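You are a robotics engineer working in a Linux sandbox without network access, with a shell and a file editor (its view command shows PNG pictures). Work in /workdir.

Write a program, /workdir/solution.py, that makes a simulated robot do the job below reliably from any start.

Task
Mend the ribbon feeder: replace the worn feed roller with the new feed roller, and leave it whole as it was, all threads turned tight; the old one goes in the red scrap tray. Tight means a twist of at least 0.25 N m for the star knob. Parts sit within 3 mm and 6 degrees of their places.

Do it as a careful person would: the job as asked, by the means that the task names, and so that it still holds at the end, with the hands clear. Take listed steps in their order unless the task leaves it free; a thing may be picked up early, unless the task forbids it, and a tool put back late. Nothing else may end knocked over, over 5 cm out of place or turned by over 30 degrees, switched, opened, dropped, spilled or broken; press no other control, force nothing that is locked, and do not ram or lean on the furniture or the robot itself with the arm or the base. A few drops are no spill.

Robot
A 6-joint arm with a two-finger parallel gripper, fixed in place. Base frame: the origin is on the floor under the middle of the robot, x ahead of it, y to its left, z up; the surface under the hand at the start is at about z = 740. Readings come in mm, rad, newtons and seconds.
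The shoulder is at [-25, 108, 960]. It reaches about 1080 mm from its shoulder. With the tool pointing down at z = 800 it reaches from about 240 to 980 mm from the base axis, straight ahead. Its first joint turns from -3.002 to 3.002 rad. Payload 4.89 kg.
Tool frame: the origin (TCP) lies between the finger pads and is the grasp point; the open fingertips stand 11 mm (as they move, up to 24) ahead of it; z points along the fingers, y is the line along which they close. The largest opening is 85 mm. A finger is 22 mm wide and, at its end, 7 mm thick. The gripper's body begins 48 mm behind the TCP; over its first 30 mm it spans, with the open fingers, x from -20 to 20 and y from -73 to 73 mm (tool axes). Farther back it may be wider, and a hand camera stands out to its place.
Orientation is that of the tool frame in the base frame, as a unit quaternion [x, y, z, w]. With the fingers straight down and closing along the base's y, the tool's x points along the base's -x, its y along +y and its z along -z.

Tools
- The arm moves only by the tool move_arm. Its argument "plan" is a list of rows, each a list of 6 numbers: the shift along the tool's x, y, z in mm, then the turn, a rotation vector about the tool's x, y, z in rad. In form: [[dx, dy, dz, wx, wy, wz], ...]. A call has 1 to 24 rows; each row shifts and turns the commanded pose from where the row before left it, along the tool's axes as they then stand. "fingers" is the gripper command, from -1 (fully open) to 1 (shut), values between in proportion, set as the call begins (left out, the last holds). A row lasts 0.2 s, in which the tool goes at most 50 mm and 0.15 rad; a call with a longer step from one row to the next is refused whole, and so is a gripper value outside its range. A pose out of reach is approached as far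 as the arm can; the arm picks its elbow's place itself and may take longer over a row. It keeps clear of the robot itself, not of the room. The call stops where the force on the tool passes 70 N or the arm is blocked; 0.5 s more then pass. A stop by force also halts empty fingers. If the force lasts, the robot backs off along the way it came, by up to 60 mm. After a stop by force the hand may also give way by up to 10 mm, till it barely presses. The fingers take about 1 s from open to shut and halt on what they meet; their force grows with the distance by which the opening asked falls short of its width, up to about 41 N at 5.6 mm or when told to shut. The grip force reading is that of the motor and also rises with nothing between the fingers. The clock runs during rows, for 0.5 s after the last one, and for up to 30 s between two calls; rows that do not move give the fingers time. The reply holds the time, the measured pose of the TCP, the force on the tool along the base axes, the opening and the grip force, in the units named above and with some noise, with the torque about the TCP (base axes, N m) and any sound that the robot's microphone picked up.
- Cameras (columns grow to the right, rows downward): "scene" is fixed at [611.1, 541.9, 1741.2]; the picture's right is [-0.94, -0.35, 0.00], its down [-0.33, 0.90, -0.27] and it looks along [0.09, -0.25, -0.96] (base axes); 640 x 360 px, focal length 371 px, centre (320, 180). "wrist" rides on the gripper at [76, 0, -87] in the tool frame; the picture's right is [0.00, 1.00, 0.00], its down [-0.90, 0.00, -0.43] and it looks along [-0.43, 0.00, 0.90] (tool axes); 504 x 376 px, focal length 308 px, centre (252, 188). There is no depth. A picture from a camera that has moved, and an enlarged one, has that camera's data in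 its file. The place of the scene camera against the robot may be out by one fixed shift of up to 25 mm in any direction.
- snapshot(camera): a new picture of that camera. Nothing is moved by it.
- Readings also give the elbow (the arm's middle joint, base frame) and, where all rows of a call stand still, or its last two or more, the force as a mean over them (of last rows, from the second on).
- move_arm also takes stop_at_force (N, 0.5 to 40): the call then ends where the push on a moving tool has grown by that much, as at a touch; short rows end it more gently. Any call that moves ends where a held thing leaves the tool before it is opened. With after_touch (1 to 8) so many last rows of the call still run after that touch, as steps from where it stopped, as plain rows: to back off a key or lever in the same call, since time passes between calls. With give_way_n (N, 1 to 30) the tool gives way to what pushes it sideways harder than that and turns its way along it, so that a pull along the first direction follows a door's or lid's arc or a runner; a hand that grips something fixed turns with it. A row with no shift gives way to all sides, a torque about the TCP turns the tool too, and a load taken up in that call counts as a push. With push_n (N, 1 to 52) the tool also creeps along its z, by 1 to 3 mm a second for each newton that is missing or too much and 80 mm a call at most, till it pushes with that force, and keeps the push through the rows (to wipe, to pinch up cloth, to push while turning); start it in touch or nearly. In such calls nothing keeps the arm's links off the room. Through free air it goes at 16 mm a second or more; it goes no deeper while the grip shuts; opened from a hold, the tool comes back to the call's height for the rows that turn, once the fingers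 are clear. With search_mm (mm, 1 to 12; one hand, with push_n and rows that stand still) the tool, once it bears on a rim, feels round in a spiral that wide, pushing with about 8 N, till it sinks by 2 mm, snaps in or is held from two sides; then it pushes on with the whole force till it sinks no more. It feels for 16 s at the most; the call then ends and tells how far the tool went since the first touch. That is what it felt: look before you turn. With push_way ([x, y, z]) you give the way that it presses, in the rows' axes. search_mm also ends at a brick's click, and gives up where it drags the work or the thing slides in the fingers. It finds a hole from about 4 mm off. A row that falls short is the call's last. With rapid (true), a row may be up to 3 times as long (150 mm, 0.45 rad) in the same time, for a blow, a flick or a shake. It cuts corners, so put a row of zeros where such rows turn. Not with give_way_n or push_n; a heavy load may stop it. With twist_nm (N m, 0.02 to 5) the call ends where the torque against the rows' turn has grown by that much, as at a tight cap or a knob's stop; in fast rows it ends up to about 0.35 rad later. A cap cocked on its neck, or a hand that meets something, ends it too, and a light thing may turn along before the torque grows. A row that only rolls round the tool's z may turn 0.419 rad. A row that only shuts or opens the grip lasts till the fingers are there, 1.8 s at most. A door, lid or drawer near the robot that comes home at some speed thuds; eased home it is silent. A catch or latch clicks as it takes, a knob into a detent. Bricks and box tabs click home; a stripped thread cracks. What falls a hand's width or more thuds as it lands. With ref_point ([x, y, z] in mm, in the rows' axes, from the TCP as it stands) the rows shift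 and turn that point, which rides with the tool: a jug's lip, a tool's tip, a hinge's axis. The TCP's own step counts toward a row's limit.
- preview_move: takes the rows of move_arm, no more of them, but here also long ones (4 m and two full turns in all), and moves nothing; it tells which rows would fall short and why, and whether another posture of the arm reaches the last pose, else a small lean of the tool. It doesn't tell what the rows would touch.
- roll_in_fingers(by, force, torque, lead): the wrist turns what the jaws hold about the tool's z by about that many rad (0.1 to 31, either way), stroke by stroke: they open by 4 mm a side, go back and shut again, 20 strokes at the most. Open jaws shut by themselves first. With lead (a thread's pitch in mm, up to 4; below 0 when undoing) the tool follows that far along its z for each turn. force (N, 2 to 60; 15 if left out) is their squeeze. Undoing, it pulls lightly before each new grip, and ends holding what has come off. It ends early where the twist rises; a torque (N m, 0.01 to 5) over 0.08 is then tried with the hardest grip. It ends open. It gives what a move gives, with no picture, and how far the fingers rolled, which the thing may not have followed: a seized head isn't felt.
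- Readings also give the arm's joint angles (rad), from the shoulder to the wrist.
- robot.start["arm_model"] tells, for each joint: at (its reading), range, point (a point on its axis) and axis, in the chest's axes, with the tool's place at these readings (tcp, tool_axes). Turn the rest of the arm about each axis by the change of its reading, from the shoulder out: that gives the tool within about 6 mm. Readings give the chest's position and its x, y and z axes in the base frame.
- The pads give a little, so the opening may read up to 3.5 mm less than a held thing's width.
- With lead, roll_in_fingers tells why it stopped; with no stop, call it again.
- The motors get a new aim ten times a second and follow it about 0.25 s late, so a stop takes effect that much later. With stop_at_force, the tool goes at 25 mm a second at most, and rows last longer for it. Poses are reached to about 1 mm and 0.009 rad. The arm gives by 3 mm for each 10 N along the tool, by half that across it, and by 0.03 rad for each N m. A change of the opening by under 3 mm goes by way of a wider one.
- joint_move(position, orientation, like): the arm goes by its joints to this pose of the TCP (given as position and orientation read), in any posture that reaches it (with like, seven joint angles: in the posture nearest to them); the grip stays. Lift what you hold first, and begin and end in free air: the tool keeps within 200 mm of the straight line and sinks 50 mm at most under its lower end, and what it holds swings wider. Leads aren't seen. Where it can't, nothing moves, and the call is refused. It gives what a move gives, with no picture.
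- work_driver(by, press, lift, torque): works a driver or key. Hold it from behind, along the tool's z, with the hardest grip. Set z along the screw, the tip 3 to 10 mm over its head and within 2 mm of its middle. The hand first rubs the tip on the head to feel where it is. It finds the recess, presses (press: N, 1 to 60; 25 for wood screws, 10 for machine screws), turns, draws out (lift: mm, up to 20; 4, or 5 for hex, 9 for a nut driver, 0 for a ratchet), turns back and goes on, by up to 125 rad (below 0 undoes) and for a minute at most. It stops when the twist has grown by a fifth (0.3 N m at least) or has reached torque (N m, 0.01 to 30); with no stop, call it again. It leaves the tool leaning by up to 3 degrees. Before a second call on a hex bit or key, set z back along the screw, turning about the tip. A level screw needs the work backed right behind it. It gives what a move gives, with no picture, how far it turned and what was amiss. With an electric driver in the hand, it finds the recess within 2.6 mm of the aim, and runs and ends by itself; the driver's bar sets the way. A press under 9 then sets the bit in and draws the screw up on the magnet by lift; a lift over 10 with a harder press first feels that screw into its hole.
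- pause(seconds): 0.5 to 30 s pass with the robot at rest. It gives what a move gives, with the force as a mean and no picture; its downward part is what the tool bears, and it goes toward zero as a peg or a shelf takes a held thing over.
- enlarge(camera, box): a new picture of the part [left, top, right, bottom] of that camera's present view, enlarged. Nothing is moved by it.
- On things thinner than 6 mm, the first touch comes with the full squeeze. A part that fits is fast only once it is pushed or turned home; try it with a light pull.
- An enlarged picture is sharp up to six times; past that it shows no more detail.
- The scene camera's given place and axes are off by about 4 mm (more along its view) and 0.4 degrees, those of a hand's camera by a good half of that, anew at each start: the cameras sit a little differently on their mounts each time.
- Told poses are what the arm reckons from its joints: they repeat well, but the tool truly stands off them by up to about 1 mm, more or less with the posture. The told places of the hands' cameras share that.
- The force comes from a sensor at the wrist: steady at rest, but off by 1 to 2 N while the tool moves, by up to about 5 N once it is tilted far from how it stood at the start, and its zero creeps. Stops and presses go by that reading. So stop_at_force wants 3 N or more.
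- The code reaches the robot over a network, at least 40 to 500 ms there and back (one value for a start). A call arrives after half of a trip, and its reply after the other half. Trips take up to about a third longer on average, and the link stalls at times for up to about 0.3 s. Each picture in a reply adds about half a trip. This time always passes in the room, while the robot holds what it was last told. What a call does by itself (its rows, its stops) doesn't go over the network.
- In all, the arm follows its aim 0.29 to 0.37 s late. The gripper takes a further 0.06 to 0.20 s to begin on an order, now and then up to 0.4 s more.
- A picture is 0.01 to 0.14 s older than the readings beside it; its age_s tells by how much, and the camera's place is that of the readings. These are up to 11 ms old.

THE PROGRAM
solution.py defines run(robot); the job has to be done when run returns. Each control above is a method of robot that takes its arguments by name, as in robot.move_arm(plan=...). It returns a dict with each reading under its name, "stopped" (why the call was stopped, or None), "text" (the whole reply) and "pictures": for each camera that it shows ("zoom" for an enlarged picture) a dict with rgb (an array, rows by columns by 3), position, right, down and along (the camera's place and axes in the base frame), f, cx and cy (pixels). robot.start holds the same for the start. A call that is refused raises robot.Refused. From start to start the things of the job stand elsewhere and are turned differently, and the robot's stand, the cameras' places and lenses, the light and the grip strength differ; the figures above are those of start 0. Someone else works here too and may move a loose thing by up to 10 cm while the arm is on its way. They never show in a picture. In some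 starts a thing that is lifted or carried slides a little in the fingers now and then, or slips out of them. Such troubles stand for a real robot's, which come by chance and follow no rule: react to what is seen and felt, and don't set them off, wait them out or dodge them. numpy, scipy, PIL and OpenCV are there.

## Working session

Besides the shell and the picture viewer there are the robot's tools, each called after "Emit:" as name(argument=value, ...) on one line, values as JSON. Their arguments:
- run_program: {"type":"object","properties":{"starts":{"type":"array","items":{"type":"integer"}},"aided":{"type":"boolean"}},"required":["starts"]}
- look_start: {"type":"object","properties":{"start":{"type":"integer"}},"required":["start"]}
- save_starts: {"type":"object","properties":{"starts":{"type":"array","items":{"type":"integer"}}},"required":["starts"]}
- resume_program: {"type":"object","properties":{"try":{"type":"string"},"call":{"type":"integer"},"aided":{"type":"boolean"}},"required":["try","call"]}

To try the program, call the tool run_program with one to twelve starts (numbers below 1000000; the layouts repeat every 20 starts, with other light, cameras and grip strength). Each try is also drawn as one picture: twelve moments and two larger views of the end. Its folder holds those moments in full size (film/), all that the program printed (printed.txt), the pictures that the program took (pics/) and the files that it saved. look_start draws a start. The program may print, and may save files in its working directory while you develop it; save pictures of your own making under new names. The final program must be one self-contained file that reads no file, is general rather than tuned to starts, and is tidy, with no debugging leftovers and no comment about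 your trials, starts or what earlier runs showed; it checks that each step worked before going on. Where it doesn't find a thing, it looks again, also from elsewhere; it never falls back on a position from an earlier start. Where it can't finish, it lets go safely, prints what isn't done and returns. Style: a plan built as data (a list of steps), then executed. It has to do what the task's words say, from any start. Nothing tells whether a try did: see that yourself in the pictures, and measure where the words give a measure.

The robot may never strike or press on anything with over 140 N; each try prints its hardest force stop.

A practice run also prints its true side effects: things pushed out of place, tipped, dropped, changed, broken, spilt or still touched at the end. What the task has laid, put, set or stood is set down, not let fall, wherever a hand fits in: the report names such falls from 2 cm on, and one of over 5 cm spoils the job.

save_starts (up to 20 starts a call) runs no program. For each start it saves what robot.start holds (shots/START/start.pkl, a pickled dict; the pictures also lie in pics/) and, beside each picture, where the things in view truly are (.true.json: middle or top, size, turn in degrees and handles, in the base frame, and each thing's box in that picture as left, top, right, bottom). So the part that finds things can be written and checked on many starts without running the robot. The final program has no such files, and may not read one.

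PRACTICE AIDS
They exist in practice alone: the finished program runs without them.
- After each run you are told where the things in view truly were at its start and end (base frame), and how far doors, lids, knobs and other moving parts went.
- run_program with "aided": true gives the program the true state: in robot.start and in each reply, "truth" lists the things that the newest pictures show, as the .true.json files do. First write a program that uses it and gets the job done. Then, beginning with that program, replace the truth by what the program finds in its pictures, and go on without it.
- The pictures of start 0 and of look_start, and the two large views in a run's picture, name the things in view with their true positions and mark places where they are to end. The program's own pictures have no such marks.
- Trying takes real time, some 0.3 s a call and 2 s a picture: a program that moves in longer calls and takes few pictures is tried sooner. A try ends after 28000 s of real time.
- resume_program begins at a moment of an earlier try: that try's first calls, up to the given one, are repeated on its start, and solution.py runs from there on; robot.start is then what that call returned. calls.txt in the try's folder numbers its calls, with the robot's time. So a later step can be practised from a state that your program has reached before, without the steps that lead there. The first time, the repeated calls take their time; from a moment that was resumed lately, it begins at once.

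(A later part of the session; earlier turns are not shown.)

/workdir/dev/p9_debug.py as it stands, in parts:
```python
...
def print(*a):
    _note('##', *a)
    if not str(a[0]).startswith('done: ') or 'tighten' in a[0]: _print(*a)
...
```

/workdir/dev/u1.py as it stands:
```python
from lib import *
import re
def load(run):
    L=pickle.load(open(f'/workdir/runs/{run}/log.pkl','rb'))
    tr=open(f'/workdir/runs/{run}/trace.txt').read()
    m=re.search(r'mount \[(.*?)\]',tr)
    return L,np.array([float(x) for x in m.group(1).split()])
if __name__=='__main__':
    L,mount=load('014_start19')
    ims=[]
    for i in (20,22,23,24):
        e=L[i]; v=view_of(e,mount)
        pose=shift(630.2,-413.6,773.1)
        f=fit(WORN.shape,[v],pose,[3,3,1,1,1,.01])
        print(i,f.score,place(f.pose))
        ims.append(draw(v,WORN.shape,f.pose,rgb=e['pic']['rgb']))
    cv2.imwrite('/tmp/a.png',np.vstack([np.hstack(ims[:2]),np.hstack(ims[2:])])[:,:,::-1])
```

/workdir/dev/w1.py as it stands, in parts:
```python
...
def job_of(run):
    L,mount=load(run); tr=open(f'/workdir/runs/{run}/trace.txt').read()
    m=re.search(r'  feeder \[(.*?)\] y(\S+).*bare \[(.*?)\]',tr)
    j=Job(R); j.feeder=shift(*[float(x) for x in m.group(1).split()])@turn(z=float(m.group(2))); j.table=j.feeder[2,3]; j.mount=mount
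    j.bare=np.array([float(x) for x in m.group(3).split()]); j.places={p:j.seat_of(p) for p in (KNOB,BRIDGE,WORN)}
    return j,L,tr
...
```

```bash
cd /workdir; show(){ n=$(grep -n "$2" runs/025_start$1/trace.txt | sed -n "$3p" | cut -d: -f1); echo "=== $1"; sed -n "$((n-$4)),$((n+$5))p" runs/025_start$1/trace.txt | cut -c1-190; }; show 4 "does not get" 1 7 9; show 16 "no longer" 1 24 12; show 18 "hand met" 1 16 1; grep "grip spin" runs/025_start18/trace.txt | tail -12;  grep "stopped in row" runs/025_start18/trace.txt | tail -12 | cut -c1-120
```

```text
=== 4
79 PIC 15 wrist
80 t 192.8 11  [355.5, 124.3, 1060.2] y-2.1 t0.4 j1 F [-0.64, -0.31, -0.26] T 0.0 w 85.2  
81 PIC 16 wrist
  search 64.5s | 0.91 [345.7 351.  753.9] y-77.9 t91.2 | 0.63 [572.  157.2 751.9] y0.3 t92.5 | 0.60 [539.2 209.3 755.5] y69.2 t53.7
82 t 211.9 10  [254.5, 284.9, 1060.0] y21.8 t0.1 j11 F [-0.4, -0.5, -0.5] T -0.01 w 85.2  
83 t 212.9 5  [254.6, 284.6, 1060.1] y21.7 t0.0 j11 F [0.2, -0.5, -0.2] T 0.0 w 85.2  
84 t 213.8 5  [254.6, 284.6, 1060.0] y21.7 t0.0 j11 F [0.2, -0.5, -0.1] T 0.01 w 85.2  
## unscrew the star knob and set it aside: the arm does not get where it is sent
> let_go
> locate the star knob
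85 t 217.7 16  [539.4, 201.7, 923.1] y21.7 t0.0 j-14 F [0.31, -0.22, -0.36] T -0.01 w 85.2  
86 PIC 17 wrist
> seek the star knob
87 t 220.6 10  [539.8, 201.9, 1060.1] y7.9 t0.1 j0 F [0.19, -0.45, -0.58] T 0.0 w 85.2  
88 PIC 18 wrist
  search 33.8s | 0.76 [649.4 355.8 755.3] y-177.7 t65.4 | 0.72 [621.5 312.7 755.9] y104.2 t66.0 | 0.66 [656.3 291.6 786.4] y92.1 t62.8 | 0.75 [992.5 397.8 755.2] y-159.8 t57.7
89 t 246.0 9  [656.1, 455.1, 1060.3] y20.0 t0.1 j7 F [-0.43, -0.1, 0.32] T 0.0 w 85.2  
=== 16
  fit roller 0.69 [693.8 281.1 777.6] y147.9 t83.2 moved [ 1.6  1.7 -0.9]
  fit roller 0.70 [693.8 281.1 777.7] y147.9 t83.2 moved [ 1.3  1.1 -1.1]
  fit roller 0.69 [693.8 281.1 777.7] y148.0 t83.2 moved [ 1.7  1.6 -2.2]
  fit roller 0.73 [692.3 279.7 778.1] y-34.3 t91.5 moved [ 0.2  0.1 -1.2]
150 t 321.2 13  [691.6, 279.8, 875.5] y12.6 t0.1 j0 F [0.68, -0.13, -0.3] T 0.02 w 84.7  
151 PIC 38 wrist
  fit roller 0.60 [697.6 280.5 771.5] y-35.7 t95.1 moved [ 5.3  0.9 -6.6]
  located [697.6 280.5 766.9] y-35.7 t84.9
152 t 325.4 16  [690.2, 549.2, 1060.9] y32.0 t0.4 j-0 F [0.08, 0.05, 0.63] T 0.01 w 84.7  
153 PIC 39 wrist
> spot_tray
  fit tray_edges 0.95 [699.9 554.3 740.5] y0.1 t0.0 moved [ 0.1  0.1 -0. ]
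< spot_tray True
> free_spots the worn roller
154 t 327.8 8  [604.4, 332.3, 1060.6] y19.3 t0.3 j-0 F [0.25, -0.55, -0.21] T 0.0 w 84.7  
155 PIC 40 wrist
> best_grip the worn roller
  grip spin -90 skew 60 d 14.0 w 49.8 strain 8.0 tooltilt 25
> straddle the worn roller
156 t 329.7 1 {'fingers': -0.5} [604.5, 332.5, 1060.7] y19.3 t0.3 j-0 F [0.52, 0.0, 0.09] T 0.02 w 64.0  
157 t 335.2 24  [712.8, 300.9, 1060.6] y-125.6 t25.0 j147 F [0.4, 0.6, -0.5] T 0.04 w 64.0  
158 t 337.2 7  [712.0, 301.4, 875.2] y-125.6 t25.0 j147 F [1.09, 0.52, -0.82] T 0.01 w 64.0  
159 t 340.1 3 {'stop_at_force': 6} [713.1, 300.9, 821.5] y-125.6 t25.0 j147 F [0.6, 0.9, -0.3] T 0.05 w 64.0  
160 PIC 41 wrist
## put the worn roller in the scrap tray: the worn roller is no longer where it was
> let_go
161 t 341.7 4  [720.0, 311.7, 875.1] y-125.6 t25.0 j147 F [0.8, 0.6, -0.7] T 0.02 w 64.0  
> locate the worn roller
162 t 343.6 6  [698.2, 280.5, 876.0] y-133.5 t0.3 j146 F [0.55, 0.03, 0.05] T 0.02 w 64.0  
163 PIC 42 wrist
> seek the worn roller
164 t 349.2 24  [697.7, 280.4, 1060.4] y-2.7 t0.1 j15 F [0.5, -0.3, 0.0] T 0.01 w 64.0  
165 t 350.6 4  [697.7, 280.4, 1060.3] y12.4 t0.1 j0 F [0.52, -0.24, 0.05] T 0.01 w 64.0  
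166 t 351.9 1 {'fingers': -1.0} [697.7, 280.4, 1060.3] y12.6 t0.1 j0 F [0.6, -0.1, 0.01] T 0.01 w 84.7  
167 PIC 43 wrist
  search 4.9s | 0.86 [697.  281.5 759.2] y-33.3 t92.4
168 t 358.5 6  [569.6, 344.3, 1060.2] y12.6 t0.1 j9 F [0.01, -0.15, -0.18] T 0.01 w 84.7  
=== 18
269 PIC 75 wrist
  fit bridge_edges 1.00 [545.1 301.2 745.9] y87.4 t0.3 moved [ 0.1  0.2 -0.4]
  located [545.1 301.2 746.3] y87.4 t0.0
> free_spots the bridge
270 t 637.6 16  [506.4, 300.7, 1060.3] y19.9 t0.2 j-0 F [0.31, 0.4, 0.25] T 0.04 w 66.0  
271 t 639.2 1 {'fingers': -1.0} [506.5, 300.7, 1060.2] y19.9 t0.2 j-0 F [0.41, 0.39, 0.28] T 0.03 w 84.7  
272 PIC 76 wrist
> best_grip the bridge
  grip spin -0 skew 0 d 20.5 w 30.0 strain 163.2 tooltilt 0
> straddle the bridge
273 t 641.7 1 {'fingers': -0.04} [506.5, 300.7, 1060.2] y19.9 t0.2 j-0 F [0.27, 0.29, 0.33] T 0.02 w 43.9  
274 t 646.3 18  [544.7, 300.9, 875.5] y87.4 t0.0 j-69 F [0.35, 0.29, 0.19] T 0.04 w 43.9  
275 t 650.9 5 {'stop_at_force': 6} [545.3, 301.1, 782.3] y87.4 t0.0 j-69 F [-0.2, 0.6, 0.4] T 0.05 w 43.9  
276 PIC 77 wrist
  fit bridge_edges 0.93 [545.1 301.4 746.1] y87.4 t0.3 moved [-0.   0.2 -0.1]
277 t 653.0 1 {'stop_at_force': 6} [545.3, 301.2, 774.1] y87.4 t0.2 j-69 F [-1.5, 0.0, 2.2] T 0.04 w 43.9 stopped in row 1: the force on the tool changed by as much as was asked; the command
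## put the bridge back on its pins: the hand met something on its way to the bridge
> let_go
  grip spin -0 skew 0 d 20.5 w 30.0 strain 163.2 tooltilt 0
  grip spin 180 skew 0 d 20.5 w 30.0 strain 163.7 tooltilt 0
  grip spin -0 skew 0 d 20.5 w 30.0 strain 163.2 tooltilt 0
  grip spin 180 skew 0 d 20.5 w 30.0 strain 163.7 tooltilt 0
  grip spin -0 skew 0 d 20.5 w 30.0 strain 163.2 tooltilt 0
  grip spin 180 skew 0 d 20.5 w 30.0 strain 163.7 tooltilt 0
  grip spin -0 skew 0 d 28.6 w 30.0 strain 163.2 tooltilt 0
  grip spin -0 skew 0 d 28.6 w 30.0 strain 163.2 tooltilt 0
  grip spin 180 skew 0 d 28.6 w 30.0 strain 163.7 tooltilt 0
  grip spin -0 skew 0 d 36.3 w 30.0 strain 163.3 tooltilt 0
  grip spin 180 skew 0 d 36.3 w 30.0 strain 163.7 tooltilt 0
  grip spin -0 skew 0 d 28.6 w 30.0 strain 163.2 tooltilt 0
277 t 653.0 1 {'stop_at_force': 6} [545.3, 301.2, 774.1] y87.4 t0.2 j-69 F [-1.5, 0.0, 2.2] T 0.04 w 43.9 stopped in row
287 t 677.4 1 {'stop_at_force': 6} [545.5, 300.8, 774.2] y-92.4 t0.1 j111 F [-0.9, 0.5, 3.0] T 0.05 w 44.4 stopped in ro
298 t 703.2 1 {'stop_at_force': 6} [545.2, 301.8, 774.3] y87.4 t0.2 j-69 F [-0.6, 0.3, 1.6] T 0.02 w 43.9 stopped in row
309 t 728.6 1 {'stop_at_force': 6} [545.3, 301.4, 774.2] y-92.4 t0.2 j111 F [-0.8, 0.2, 2.1] T 0.04 w 44.4 stopped in ro
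320 t 754.0 1 {'stop_at_force': 6} [545.3, 301.1, 774.6] y87.2 t0.3 j-69 F [-0.5, 0.4, 1.4] T 0.02 w 44.4 stopped in row
331 t 779.6 1 {'stop_at_force': 6} [545.3, 301.4, 774.1] y-92.8 t0.0 j111 F [-0.5, 0.5, 1.0] T 0.02 w 43.9 stopped in ro
342 t 805.1 1 {'stop_at_force': 6} [546.9, 321.0, 773.9] y87.4 t0.3 j-67 F [-0.4, 0.0, 1.8] T 0.03 w 44.4 stopped in row
353 t 829.8 1 {'stop_at_force': 6} [546.7, 321.5, 774.0] y87.4 t0.2 j-67 F [-0.3, 0.3, 2.0] T 0.02 w 44.9 stopped in row
364 t 855.2 1 {'stop_at_force': 6} [546.7, 321.5, 774.0] y-93.0 t0.3 j113 F [-0.8, 0.3, 2.0] T 0.03 w 44.9 stopped in ro
375 t 880.7 1 {'stop_at_force': 6} [544.4, 271.8, 774.2] y87.4 t0.3 j-72 F [-0.4, 0.3, 1.8] T 0.02 w 44.9 stopped in row
386 t 906.3 1 {'stop_at_force': 6} [544.1, 271.4, 774.2] y-92.4 t0.1 j108 F [-0.8, 0.9, 1.3] T 0.02 w 44.9 stopped in ro
397 t 931.7 1 {'stop_at_force': 6} [546.6, 321.6, 774.2] y87.4 t0.2 j-67 F [-0.6, 0.6, 1.8] T 0.0 w 44.9 stopped in row 
```

```bash
cd /workdir; cat > dev/y1.py <<'EOF'
from w1 import *
def pics_after(run,text,nth,ks):
    j,L,tr=job_of(run); at=[m.start() for m in re.finditer(text,tr)][nth]
    after=[int(x) for x in re.findall(r'PIC (\d+) wrist',tr[at:])]; before=[int(x) for x in re.findall(r'PIC (\d+) wrist',tr[:at])]
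    idx=[after[k] if k>=0 else before[k] for k in ks]; print(run,idx)
    return [L[i]['pic']['rgb'] for i in idx]
rows=[pics_after('025_start8','DROP the star',1,[0,1,4]),pics_after('025_start13','DROP the bridge',0,[0,1,3]),pics_after('025_start16','no longer',0,[-4,-2,-1]),pics_after('025_start18','hand met',0,[-3,-2,-1])]
cv2.imwrite('/tmp/a.png',np.vstack([np.hstack(r) for r in rows])[:,:,::-1])
EOF
python3 dev/y1.py
```

```text
025_start8 [94, 95, 98]
025_start13 [20, 21, 23]
025_start16 [38, 40, 41]
025_start18 [75, 76, 77]
```

View /tmp/a.png

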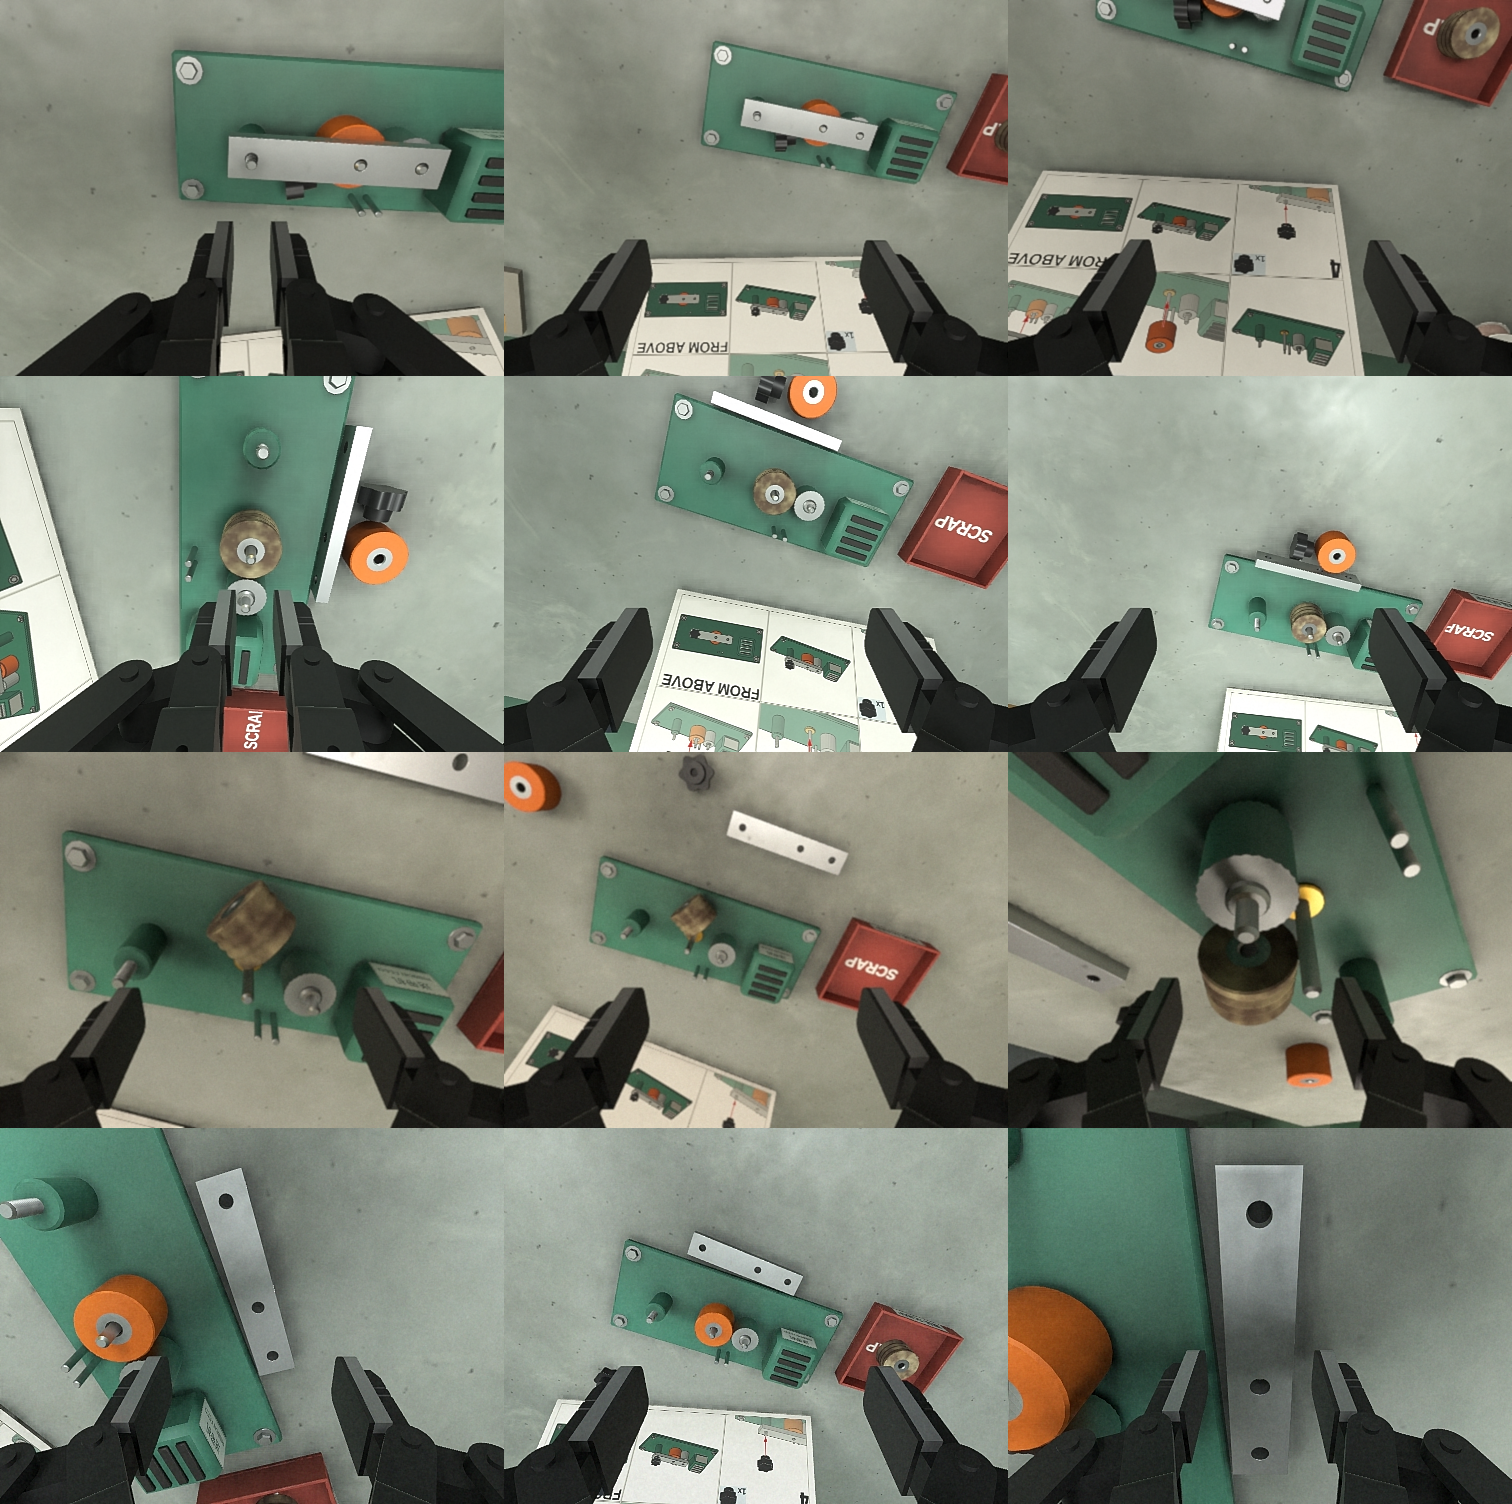

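```bash
cd /workdir && cat dev/build.sh && cat dev/p1_vision.py
```

```text
#!/bin/bash
cd /workdir
cat dev/p1_vision.py dev/p2_arm.py dev/p3_job.py > dev/sol.py
if [ "$1" = final ]; then cp dev/sol.py solution.py
elif [ "$1" = drop ]; then cat dev/sol.py dev/p9_debug.py dev/p9_drop.py > solution.py
else cat dev/sol.py dev/p9_debug.py > solution.py; fi
python3 -c "import ast,sys; ast.parse(open('solution.py').read()); import importlib; sys.dont_write_bytecode=True; sys.path.insert(0,'.'); import solution" && wc -l solution.py
"""Replace the ribbon feeder's worn feed roller with the new one.

The job is the list PLAN at the end of this file. Things are found roughly by colour and then
exactly by fitting their edges in the wrist camera's pictures. Lengths are in mm, angles in
degrees, and a pose is a 4 x 4 matrix in the base frame.
"""
import itertools
from dataclasses import dataclass, replace
from functools import partial, reduce
from typing import Callable

import cv2
import numpy as np
from numpy.linalg import inv, norm
from scipy.spatial.transform import Rotation

ROUGH_TABLE_Z = 740.0


# ------------------------------------------------------------------ geometry

def shift(x=0.0, y=0.0, z=0.0):
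    pose = np.eye(4)
    pose[:3, 3] = x, y, z
    return pose


def turn(x=0.0, y=0.0, z=0.0):
    """The turn by a rotation vector in degrees."""
    pose = np.eye(4)
    pose[:3, :3] = Rotation.from_rotvec([x, y, z], degrees=True).as_matrix()
    return pose


def turn_of(pose):
    return Rotation.from_matrix(pose[:3, :3]).as_rotvec(degrees=True)


def place(pose):
    return pose[:3, 3].copy()


def placed(pose, at):
    """The same orientation at another place."""
    return shift(*(np.asarray(at) - place(pose))) @ pose


def nudged(pose, by, axes=np.eye(4)):
    """The pose shifted by by[:3] and turned about its own origin by by[3:], along the given axes."""
    rot = axes[:3, :3]
    return placed(turn(*rot @ by[3:]) @ pose, place(pose) + rot @ by[:3])


def carry(pose, points):
    return np.asarray(points, float) @ pose[:3, :3].T + pose[:3, 3]


def unit(vectors):
    return vectors / np.maximum(norm(vectors, axis=-1, keepdims=True), 1e-9)


def bearing(vector):
    return np.degrees(np.arctan2(vector[1], vector[0]))


def tilt_of(pose):
    return np.degrees(np.arccos(np.clip(pose[2, 2], -1, 1)))


def blend(a, b, share):
    """The pose that share of the way from a to b."""
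    return nudged(a, share * np.r_[place(b) - place(a), turn_of(b @ inv(a))])


def raised(pose, z):
    """The pose, lifted to at least that height."""
    return shift(z=max(0.0, z - pose[2, 3])) @ pose


def levelled(pose):
    return placed(turn(z=bearing(pose[:3, 0])), place(pose))


def apart(a, b):
    """The level distance between two poses."""
    return norm(a[:2, 3] - b[:2, 3])


def grid(*axes):
    return np.array(list(itertools.product(*axes)), float)


def turns(axis, angles):
    return [turn(**{axis: angle}) for angle in angles]


def chains(*choices):
    """Every product of one pose from each list."""
    return reduce(lambda heads, tails: (heads[:, None] @ np.array(tails)).reshape(-1, 4, 4), choices, np.eye(4)[None])


def clearance(points, solids):
    """How near the points come to the solids, below 0 if inside. A solid is a pose and boxes in its frame."""
    gaps = []
    for pose, boxes in solids:
        local, boxes = carry(inv(pose), points), np.array(boxes, float)
        gaps.append(np.maximum(boxes[:, :1] - local, local - boxes[:, 1:]).max(2).min())
    return min(gaps)


UP = np.array([0.0, 0.0, 1.0])
DOWN = turn(y=180)  # the tool pointing down, its camera looking along +x


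# ------------------------------------------------------------------ shapes
# A shape tells which edges it shows to an eye, both in its own frame. An edge point is a row of
# 12 numbers: place, tangent, outward direction and cue. The cue is the mix of red, green and blue
# that falls from inside to outside; ANY stands for any change of colour.

GREEN = np.array([-1.0, 1.0, 0.0])
RED = -GREEN
WARM = np.array([1.0, -0.5, -0.5])
DARK = np.full(3, -1 / 3)
ANY = np.zeros(3)


def block(low, high):
    return grid(*zip(low, high))


def circle(x, y, z, radius, count=36):
    angle = np.linspace(0, 2 * np.pi, count, endpoint=False)
    return np.column_stack([x + radius * np.cos(angle), y + radius * np.sin(angle), np.full(count, z)])


def loop(corners, step, cue):
    """Evenly spaced edge points round a closed polygon."""
    sides = np.roll(corners, -1, axis=0) - corners
    ends = np.r_[0, np.cumsum(norm(sides, axis=1))]
    run = np.arange(step / 2, ends[-1], step)
    side = np.searchsorted(ends, run) - 1
    tangents = unit(sides[side])
    points = corners[side] + tangents * (run - ends[side])[:, None]
    return np.hstack([points, tangents, unit(points - corners.mean(0)), np.tile(cue, (len(run), 1))])


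def outline(corners, eye, step, cue):
    """The silhouette of a convex body."""
    rays = corners - eye
    ahead = unit(rays.mean(0))
    across = unit(np.cross(ahead, [0.31, 0.83, 0.17]))
    flat = np.column_stack([rays @ across, rays @ np.cross(ahead, across)]) / (rays @ ahead)[:, None]
    return loop(corners[cv2.convexHull(np.float32(1000 * flat), returnPoints=False).ravel()], step, cue)


def hidden(points, eye, low, high):
    """Which points an upright box hides from the eye."""
    rays = eye - points + 1e-9
    a, b = (np.array(low) - points) / rays, (np.array(high) - points) / rays
    enter, leave = np.minimum(a, b).max(1), np.maximum(a, b).min(1)
    return (enter < leave) & (leave > 0.01) & (enter < 1)


def feeder_edges(eye):
    """Plate, bolt washers and motor slots. The origin is on the table under the middle of the
    bridge, and x runs along the bridge from the knob to the motor."""
    plate = np.vstack([block([-125, -62.5, 2.5], [185, 62.5, 9.5]), block([-122.5, -65, 2.5], [182.5, 65, 9.5]),
                       block([-122.5, -62.5, 0], [182.5, 62.5, 12])])
    edges = [outline(plate, eye, 4, GREEN)]
    edges += [loop(circle(x, y, 12.6, 10.4), 2, -GREEN) for x in (-111, 171) for y in (-51, 51)]
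    edges += [outline(block([110, y - 3.95, 58.7], [150, y + 3.95, 59.7]), eye, 3, -GREEN) for y in (5, -9, -23, -37)]
    edges = np.vstack(edges)
    for body in (([-78, -17, 52], [78, 17, 68]), ([-82, -20, 66], [-38, 20, 94]), ([100, -50, 12], [166, 24, 56])):
        edges = edges[~hidden(edges[:, :3], eye, *body)]
    return edges


def tray_edges(eye):
    return outline(block([-65, -65, 0], [65, 65, 30]), eye, 3, RED)


def roller_edges(eye, cue):
    end = 17.0 * np.sign(eye[2])
    body = np.vstack([circle(0, 0, z, r) for z, r in ((-17, 24.2), (-16.2, 24.9), (16.2, 24.9), (17, 24.2))])
    edges = [outline(body, eye, 1.5, cue)]
    if abs(eye[2]) > 17 + 0.3 * norm(eye[:2]):
        edges += [loop(circle(0, 0, end, 11.0), 1, -cue), loop(circle(0, 0, end, 5.4), 1.5, ANY)]
    return np.vstack(edges)


def bridge_edges(eye):
    """The holes and the rims of the faces that are well in view, the long sides only sparsely."""
    half = np.array([76.0, 15.0, 6.0])
    corners, facing = block(-half, half), abs(eye) - half > 0.35 * norm(eye)
    rims = np.vstack([np.zeros((0, 12))] + [loop(corners[corners[:, axis] * eye[axis] > 0][[0, 1, 3, 2]], 1, ANY)
                                            for axis in (1, 2) if facing[axis]])
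    holes = [loop(circle(x, 0, 6 * np.sign(eye[2]), radius), 1, ANY)
             for x, radius in ((-60, 4.8), (16.7, 4.6), (60.1, 4.6)) if facing[2]]
    return np.vstack([rims[(abs(rims[:, 3]) < 0.5) | (np.arange(len(rims)) % 4 == 0)]] + holes)


def knob_radius(angle, z):
    """The knob is a six-lobed head on a round hub."""
    return np.where(z > -1.1, 17.85 + 2.1 * np.cos(6 * angle), 11.1) * (abs(z) < 13)


def prism_edges(radius, low, high, count, eye):
    """The silhouette edges of a prism about z, and the creases where its face meets its flank."""
    angle = np.linspace(0, 2 * np.pi, count, endpoint=False)
    ring = circle(0, 0, 0, radius(angle, (low + high) / 2), count)
    tangents = unit(np.roll(ring, -1, axis=0) - np.roll(ring, 1, axis=0))
    outward = np.cross(tangents, UP)
    facing = ((eye - ring) * outward).sum(1) > 0
    silhouette, creases = [], [np.zeros((0, 12))]
    for z, way in ((low, -1), (high, 1)):
        rim = np.hstack([ring + z * UP, tangents, outward + way * UP, np.tile(ANY, (count, 1))])
        if (eye[2] - z) * way > 0:
            silhouette.append(rim[~facing])
            creases.append(rim[facing][::3])
        else:
            silhouette.append(rim[facing][::2])
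    if abs(eye[2]) < norm(eye[:2]):
        silhouette += [np.r_[ring[k] + z * UP, UP, outward[k], ANY]
                       for k in np.flatnonzero(facing != np.roll(facing, 1)) for z in np.arange(low + 1, high, 1.5)]
    return np.vstack(silhouette), np.vstack(creases)


def knob_edges(eye):
    def clear(edges, reach):
        line = edges[:, None, :3] + reach[:, None] * unit(eye - edges[:, :3])[:, None]
        x, y, z = np.moveaxis(line + 0.3 * edges[:, None, 6:9], 2, 0)
        return edges[(np.hypot(x, y) > knob_radius(np.arctan2(y, x), z)).all(1)]

    reach = np.arange(1.0, 32.0)
    head, hub = prism_edges(knob_radius, -1.1, 13, 120, eye), prism_edges(knob_radius, -13, -1.1, 60, eye)
    edges = [clear(np.vstack([head[0], hub[0]]), np.r_[-reach, reach]), clear(np.vstack([head[1], hub[1]]), reach)]
    if eye[2] < -13 - 0.5 * norm(eye[:2]):
        edges.append(loop(circle(0, 0, -13, 4.4), 0.8, DARK))
    return np.vstack(edges)


def fingertip(opening):
    """How far the fingertips stand ahead of the TCP."""
    return np.sqrt(57.15 ** 2 - (opening / 2 - 4.9) ** 2) - 32.0


def hand_points(width, opening):
    """Points on the hand, its camera and the wrist, as the fingers shut from an opening to a width."""
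    tip, sides = fingertip(width), np.array([[-1], [1]])
    fingers = grid([-11, -4, 4, 11], (sides * np.linspace(width / 2, opening / 2 + 7, 4)).ravel(), [tip, tip - 12])
    knuckles = grid([-14, 0, 14], (sides * [opening / 2 + 10, opening / 2 + 20]).ravel(), [tip - 24, tip - 40])
    body = grid([-20, 20], [-70, -35, 0, 35, 70], [-48])
    camera = grid([60, 95], [-18, 18], [-72, -105])
    wrist = [circle(0, 0, z, radius, 8) for z, radius in ((-85, 42), (-150, 45), (-240, 65))]
    return np.vstack([fingers, knuckles, body, camera] + wrist)


# Boxes round what is solid, in the frames of the feeder and of the tray.
UPRIGHTS = [((-72, -12, 12), (-48, 12, 54)), ((42, -18, 12), (78, 18, 50)), ((100, -48, 12), (160, 18, 60))]
PINS = [((x - 4, -4, 12), (x + 4, 4, top)) for x, top in ((-60, 76), (16.6, 67), (60.1, 67))]
GUIDE = [((28, -56, 12), (52, -48, 48))]
BOLTS = [((x - 7, y - 7, 12), (x + 7, y + 7, 19)) for x in (-111, 171) for y in (-51, 51)]
GROUND = [((-125, -65, 0), (185, 65, 12)), ((-2000, -2000, -500), (2000, 2000, 0))]
OVER_PLATE = [((-125, -65, -50), (185, 65, 500))]
TRAY_FLOOR = 4.0
TRAY = [((-65, -65, 0), (65, 65, TRAY_FLOOR))]
TRAY += [((x, -65, 0), (x + 4, 65, 30)) for x in (-65, 61)] + [((-65, y, 0), (65, y + 4, 30)) for y in (-65, 61)]


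# ------------------------------------------------------------------ pictures

FEWEST_EDGES = 35  # with fewer edge points in sight, a shape counts as unseen


class View:
    """A picture with its camera. A wrist picture also knows where the fingers were."""

    def __init__(self, picture, mount=np.zeros(6), tool=None, opening=85.0):
        self.told = shift(*picture["position"])
        self.told[:3, :3] = np.column_stack([picture["right"], picture["down"], picture["along"]])
        self.remount(mount)
        self.focal, self.centre = picture["f"], np.array([picture["cx"], picture["cy"]])
        self.colours = cv2.GaussianBlur(np.float32(picture["rgb"]), (0, 0), 0.7)
        self.size = np.array(self.colours.shape[1::-1])
        self.tool, self.covers = tool, []
        if tool is not None:
            inner, tip = opening / 2, fingertip(opening)
            for side in (tool, tool @ turn(z=180)):
                self.cover(side, [-13, inner - 1.5, -70], [13, inner + 10, tip + 2])
                self.cover(side, [-16, inner + 2, -70], [16, inner + 22, tip - 9])
                self.cover(side, [-22, inner + 2, -70], [22, 85, tip - 32])

    def cover(self, pose, low, high):
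        """Note a box that hides what lies behind it."""
        self.covers.append((inv(pose), low, high))

    def remount(self, mount):
        """Correct the told camera pose for the way the camera truly sits on its mount."""
        self.camera = self.told @ shift(*mount[:3]) @ turn(*mount[3:])

    def project(self, points):
        local = (points - self.camera[:3, 3]) @ self.camera[:3, :3]
        return self.centre + self.focal * local[..., :2] / np.maximum(local[..., 2:], 1.0)

    def sample(self, pixels):
        pixels = np.float32(np.clip(pixels - 0.5, -10, 2000))
        return cv2.remap(self.colours, pixels[..., 0], pixels[..., 1], cv2.INTER_LINEAR,
                         borderMode=cv2.BORDER_REPLICATE)

    def shows(self, points):
        """Which points lie in the picture and are not hidden."""
        pixels = self.project(points)
        shown = ((pixels > 4) & (pixels < self.size - 4)).all(1)
        for into, low, high in self.covers:
            shown[shown] = ~hidden(carry(into, points[shown]), place(into @ self.camera), low, high)
        return shown

    def from_above(self, middle, half, step):
        """The square round a pose as seen from straight above: places, colours, and what is seen."""
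        ticks = np.arange(-half, half + 0.1, step)
        places = carry(middle, np.stack(np.meshgrid(ticks, ticks, [0.0]), axis=-1)[:, :, 0])
        seen = self.shows(places.reshape(-1, 3)).reshape(places.shape[:2])
        return places, self.sample(self.project(places)), seen

    def edges(self, shape, pose):
        """The shape's visible edge points in its own frame, their pixels, normals and cues."""
        edges = shape(place(inv(pose) @ self.camera))
        edges = edges[self.shows(carry(pose, edges[:, :3]))] if len(edges) else edges
        points = edges[:, :3]
        pixels, ahead, outside = (self.project(carry(pose, points + 0.05 * way))
                                  for way in (0, edges[:, 3:6], edges[:, 6:9]))
        normals = unit(ahead - pixels)[:, ::-1] * [1, -1]
        normals *= np.where(((outside - pixels) * normals).sum(1) < 0, -1, 1)[:, None]
        return points, pixels, normals, edges[:, 9:]


def contrast(fall, cues):
    """How strongly falls of colour, shaped (points, samples, 3), answer each point's cue."""
    cued = np.einsum("psc,pc->ps", fall, cues)
    return np.where(cues.any(1)[:, None], cued, norm(fall, axis=2) / 1.7)


def seek_edges(view, pixels, normals, cues, reach):
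    """The offset of the best edge along each normal, and its strength."""
    run = np.arange(-reach - 2, reach + 2.01, 0.5)
    line = pixels[:, None] + run[:, None] * normals[:, None]
    sideways = (normals[:, ::-1] * [1, -1])[:, None]
    profile = sum(view.sample(line + k * sideways) for k in (-1, 0, 1)) / 3
    strength = contrast(profile[:, :-3] - profile[:, 3:], cues)
    run = (run[:-3] + run[3:])[1:-1] / 2
    before, here, after = strength[:, :-2], strength[:, 1:-1], strength[:, 2:]
    peaks = np.where((here >= before) & (here > after), here, 0)
    best = np.arange(len(pixels)), np.argmax(peaks * np.exp(-(run / reach) ** 2), axis=1)
    bend = np.minimum(before - 2 * here + after, -1e-6)
    return run[best[1]] + 0.25 * np.clip(((before - after) / bend)[best], -1, 1), peaks[best]


@dataclass
class Fit:
    pose: np.ndarray
    score: float  # the share of the shape's visible edges that the least favourable picture bears out
    mount: np.ndarray = None


def fit(shape, views, guess, doubt, axes=np.eye(4), reaches=(8, 5, 3, 2, 2), mount_doubt=None):
    """Fit a shape's pose to the pictures. doubt gives the likely errors of the guess along and about
    the axes. With mount_doubt the wrist camera's mounting error is fitted too."""
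    doubt = np.r_[doubt, () if mount_doubt is None else mount_doubt]
    errors = np.zeros(len(doubt))

    def pose_at(scaled):
        if mount_doubt is not None:
            for view in views:
                view.remount((scaled * doubt)[6:])
        return nudged(guess, (scaled * doubt)[:6], axes)

    def misses(scaled):
        pose = pose_at(scaled)
        return np.concatenate([((view.project(carry(pose, points)) - found) * normals).sum(1)
                               for view, points, found, normals in matches])

    for reach in reaches:
        pose, matches, weights = pose_at(errors), [], []
        for view in views:
            points, pixels, normals, cues = view.edges(shape, pose)
            if len(points) < FEWEST_EDGES:
                return Fit(pose, 0.0)
            offsets, strengths = seek_edges(view, pixels, normals, cues, reach)
            matches.append((view, points, pixels + offsets[:, None] * normals, normals))
            weights.append(np.clip((strengths - 2.5) / 8, 0, 1))
        ends = np.cumsum([len(some) for some in weights])[:-1]
        weights, miss = np.concatenate(weights), misses(errors)
        slopes = np.column_stack([(misses(errors + 0.01 * e) - miss) / 0.01 for e in np.eye(len(doubt))])
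        for width in np.linspace(reach, max(0.5, reach / 4), 5):
            trust = weights / (1 + (miss / width) ** 2) ** 2 / 2
            step = np.linalg.solve((slopes.T * trust) @ slopes + np.eye(len(doubt)),
                                   -(slopes.T * trust) @ miss - errors)
            errors, miss = errors + step, miss + slopes @ step
    borne_out = np.split((weights > 0.15) & (abs(miss) < 1.0), ends)
    return Fit(pose_at(errors), min(some.mean() for some in borne_out), (errors * doubt)[6:])


def best_guesses(shape, view, poses, shifts, reach=2.5):
    """The poses, each with the best of the shifts, in the order of how well they lie on the picture's
    edges, give or take that many pixels."""
    guesses = []
    for pose in poses:
        points, _, normals, cues = view.edges(shape, pose)
        scores = np.full(len(shifts), -1.0)
        if len(points) >= FEWEST_EDGES:
            pixels = view.project(carry(pose, points)[:, None] + shifts)
            fall = view.sample(pixels - reach * normals[:, None]) - view.sample(pixels + reach * normals[:, None])
            scores = np.tanh(contrast(fall, cues) / (14 * reach)).mean(0)
        guesses.append((scores.max(), shift(*shifts[scores.argmax()]) @ pose))
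    return [pose for _, pose in sorted(guesses, key=lambda guess: -guess[0])]


def tint(colours, cue):
    return colours @ cue / (colours.sum(-1) + 30)


def darkness(colours):
    return -np.log(colours.mean(-1) + 12)


def likeness(colours, warmth):
    return -4 * abs(tint(colours, WARM) - warmth)


def rectangles(view, middle, half, size, cue):
    """Level rectangles of a given size and tint round a pose, the clearest first, as (contrast, pose)."""
    step, rim = 3.0, 3
    places, colours, seen = view.from_above(middle, half, step)
    shade = np.float32(tint(colours, cue))
    shade[~seen] = np.median(shade[seen]) if seen.any() else 0
    hub = (len(shade) - 1) / 2
    length, width = (int(side / step / 2) for side in size)
    found = []
    for yaw in range(0, 90 if length == width else 180, 4):
        turned = cv2.warpAffine(shade, cv2.getRotationMatrix2D((hub, hub), yaw, 1), shade.shape,
                                borderMode=cv2.BORDER_REPLICATE)
        sides = []
        for axis, reach, strip in ((0, width, (2 * length, 2 * rim - 1)), (1, length, (2 * rim - 1, 2 * width))):
            mean = cv2.blur(turned, strip)
            sides += [np.roll(mean, way * (reach - rim), axis) - np.roll(mean, way * (reach + rim), axis)
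                      for way in (-1, 1)]
        score = np.minimum.reduce(sides) * 0.6 + sum(sides) * 0.1
        row, column = np.unravel_index(score.argmax(), score.shape)
        pose = middle @ turn(z=yaw) @ shift((column - hub) * step, (row - hub) * step)
        found.append((float(score.max()), pose))
    distinct = []
    for score, pose in sorted(found, key=lambda item: -item[0]):
        if score > 0.025 and all(apart(pose, other) > 100 for _, other in distinct):
            distinct.append((score, pose))
    return distinct


def blobs(view, middle, half, radius, trait):
    """Poses round a pose where a round patch stands out by a trait of its colour, the clearest first."""
    places, colours, seen = view.from_above(middle, half, radius / 3)
    shade = cv2.GaussianBlur(np.float32(trait(colours)), (0, 0), 1.0)
    ring = [np.roll(shade, offset, (0, 1)) for offset in np.rint(circle(0, 0, 0, 5.4, 12)[:, :2]).astype(int)]
    score = np.where(seen, shade - np.quantile(ring, 0.6, axis=0), 0)
    peaks = (score > 0.1) & (score == cv2.dilate(score, np.ones((9, 9))))
    return [shift(*at) for at in places[peaks][np.argsort(-score[peaks])]]


def bars(view, middle, half, length):
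    """Poses round a pose with x along a straight edge, those of about that length first."""
    step = 1.5
    _, colours, seen = view.from_above(middle, half, step)
    lines = cv2.createLineSegmentDetector().detect(np.uint8(colours.mean(2)))[0]
    found = []
    for start, end in [] if lines is None else lines.reshape(-1, 2, 2):
        column, row = (start + end) / 2
        if seen[int(row), int(column)] and 0.4 < step * norm(end - start) / length < 1.3:
            pose = middle @ shift(column * step - half, row * step - half) @ turn(z=bearing(end - start))
            found.append((abs(step * norm(end - start) - length), pose))
    return [pose for _, pose in sorted(found, key=lambda item: item[0])]


def clutter(view, middle, half, bare):
    """The places round a pose, and for each how unlike the bare table it looks (0 to 1, or unseen)."""
    places, colours, seen = view.from_above(middle, half, 3.0)
    shade = cv2.GaussianBlur(np.float32(np.log((colours + 12) / (bare + 12))), (0, 0), 1.0)
    grey = shade.mean(2)
    signs = (norm(shade - grey[..., None], axis=2) / 0.07, np.hypot(*np.gradient(grey)) / 0.05, abs(grey) / 0.45)
    return places, np.where(seen, np.clip(np.maximum.reduce(signs) - 1, 0, 1), np.nan)
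```

```bash
cd /workdir && cat dev/p2_arm.py
```

```text
# ------------------------------------------------------------------ the arm

SHOULDER = np.array([60.0, 0.0, 960.0])  # where the first joint's axis passes the shoulder
MOST_ROLL = 165.0
MOST_STRETCH = 806.0


class Mishap(Exception):
    """Something did not go as it was meant to."""


def posture(tool):
    """The first joint's angle, the wrist's roll, and the stretch from shoulder to wrist at a tool pose."""
    wrist = carry(tool, [0, 0, -242]) - SHOULDER
    swing = bearing(wrist) - np.degrees(np.arcsin(134 / max(norm(wrist[:2]), 135)))
    outward, sideways = turn(z=swing)[:3, :2].T
    link = unit(np.cross(tool[:3, 2], sideways))
    roll = -bearing(-link @ tool[:3, :2])
    return swing, roll, np.hypot(*(wrist - 100 * link) @ np.column_stack([outward, UP]))


def reachable(tool):
    _, roll, stretch = posture(tool)
    return abs(roll) < MOST_ROLL and stretch < MOST_STRETCH and norm(place(tool)[:2] - SHOULDER[:2]) > 280


def within_reach(tool):
    """The pose, drawn towards the robot as far as the arm needs."""
    while posture(tool)[2] > MOST_STRETCH:
        tool = shift(*5 * unit((SHOULDER - place(tool))[:2])) @ tool
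    return tool


def upright(at, roll=0.0):
    """The tool pointing down at a place, with the wrist rolled that far."""
    tool = shift(*at) @ DOWN
    return shift(*at) @ turn(z=posture(tool)[0] - roll) @ DOWN


class Arm:
    """Moves the tool between poses. The robot takes steps from the pose that it was last told, which
    it does not report, so that pose is tracked in self.aim."""

    def __init__(self, robot):
        self.robot = robot
        self.grip = None  # the opening at which the fingers shut, till they are opened again
        self.read(robot.start)
        self.aim = self.pose

    def read(self, reply):
        self.pose = shift(*reply["position"])
        self.pose[:3, :3] = Rotation.from_quat(reply["orientation"]).as_matrix()
        self.load = reply.get("mean force", reply["ft_force"])[2]
        self.twist = reply["ft_torque"][2]
        self.opening = reply["grip_width"]
        self.stopped = reply["stopped"]

    def slipped(self):
        return self.grip is not None and self.opening < self.grip - 8

    def send(self, poses, **options):
        """Run through the poses, one to a row. Tells whether the arm got to the end."""
        for first in range(0, len(poses), 24):
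            plan, aim = [], self.aim
            for pose in poses[first:first + 24]:
                step = inv(aim) @ pose
                along, about = place(step).round(1), np.radians(turn_of(step)).round(3)  # the robot's resolution
                plan.append([*along.tolist(), *about.tolist()])
                aim = aim @ shift(*along) @ turn(*np.degrees(about))
            self.read(self.robot.move_arm(plan=plan, **options))
            self.aim = self.pose if self.stopped else aim
            if self.slipped():
                raise Mishap("the part slipped out of the fingers")
            if self.stopped:
                return False
        return True

    def go(self, *corners):
        """Move through free air by way of these poses, keeping the wrist within its range."""
        for tolerance in (1.4, 1.4, 3.0):
            poses = [self.aim]
            for corner in corners:
                start = poses[-1]
                swing, roll, _ = np.subtract(posture(corner), posture(start))
                unturned = nudged(corner, [0, 0, 0, 0, 0, roll - swing])
                length = norm(place(corner) - place(start))
                angle = abs(swing - roll) + norm(turn_of(unturned @ inv(start)))
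                count = int(np.ceil(max(length / 40, angle / 8) - 0.007))
                poses += [nudged(blend(start, unturned, k / count), [0, 0, 0, 0, 0, (swing - roll) * k / count])
                          for k in range(1, count + 1)] + [corner] * min(count, 2)
            if not self.send(poses[1:]):
                raise Mishap(f"the arm was {self.stopped}")
            miss = inv(self.aim) @ self.pose
            if norm(place(miss)) < tolerance and norm(turn_of(miss)) < tolerance / 2:
                self.aim = blend(self.aim, self.pose, 0.25)
                return
            self.aim, corners = self.pose, corners[-1:]
        raise Mishap("the arm does not get where it is sent")

    def feel(self, goal, force, gently=0.0):
        """Go straight to the goal, the last stretch gently, but stop at a touch. Tells whether it got there."""
        start, length = self.aim, max(norm(place(goal) - place(self.aim)), 0.1)
        brisk = max(length - gently, 0.0)
        marks = np.r_[np.linspace(0, brisk, int(np.ceil(brisk / 20)) + 1)[1:],
                      np.linspace(brisk, length, int(np.ceil((length - brisk) / 1.6)) + 1)[1:]]
        if self.send([blend(start, goal, mark / length) for mark in marks], stop_at_force=force):
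            return True
        self.aim = blend(start, goal, (place(self.pose) - place(start)) @ (place(goal) - place(start)) / length ** 2)
        return False

    def give_way(self):
        """Aim at where the tool has been pushed to sideways."""
        self.send([placed(self.aim, [*place(self.pose)[:2], self.aim[2, 3]])] * 2)

    def roll(self, angle, rise=0.0, rest=2, **options):
        """Turn about the fingers' axis, anticlockwise from above, rising as it goes."""
        count = int(np.ceil(abs(angle) / 22))
        poses = [self.aim @ shift(z=-rise * k / count) @ turn(z=-angle * k / count) for k in range(1, count + 1)]
        return self.send(poses + poses[-1:] * rest, **options)

    def open(self, opening):
        shut, self.grip = self.grip is not None, None
        if shut or abs(self.opening - opening) > 3:
            self.send([self.aim], fingers=float(1 - 2 * min(opening, 85) / 85))

    def release(self):
        self.open(self.opening + 16)

    def shut(self):
        self.send([self.aim], fingers=1.0)
        self.grip = self.opening
```

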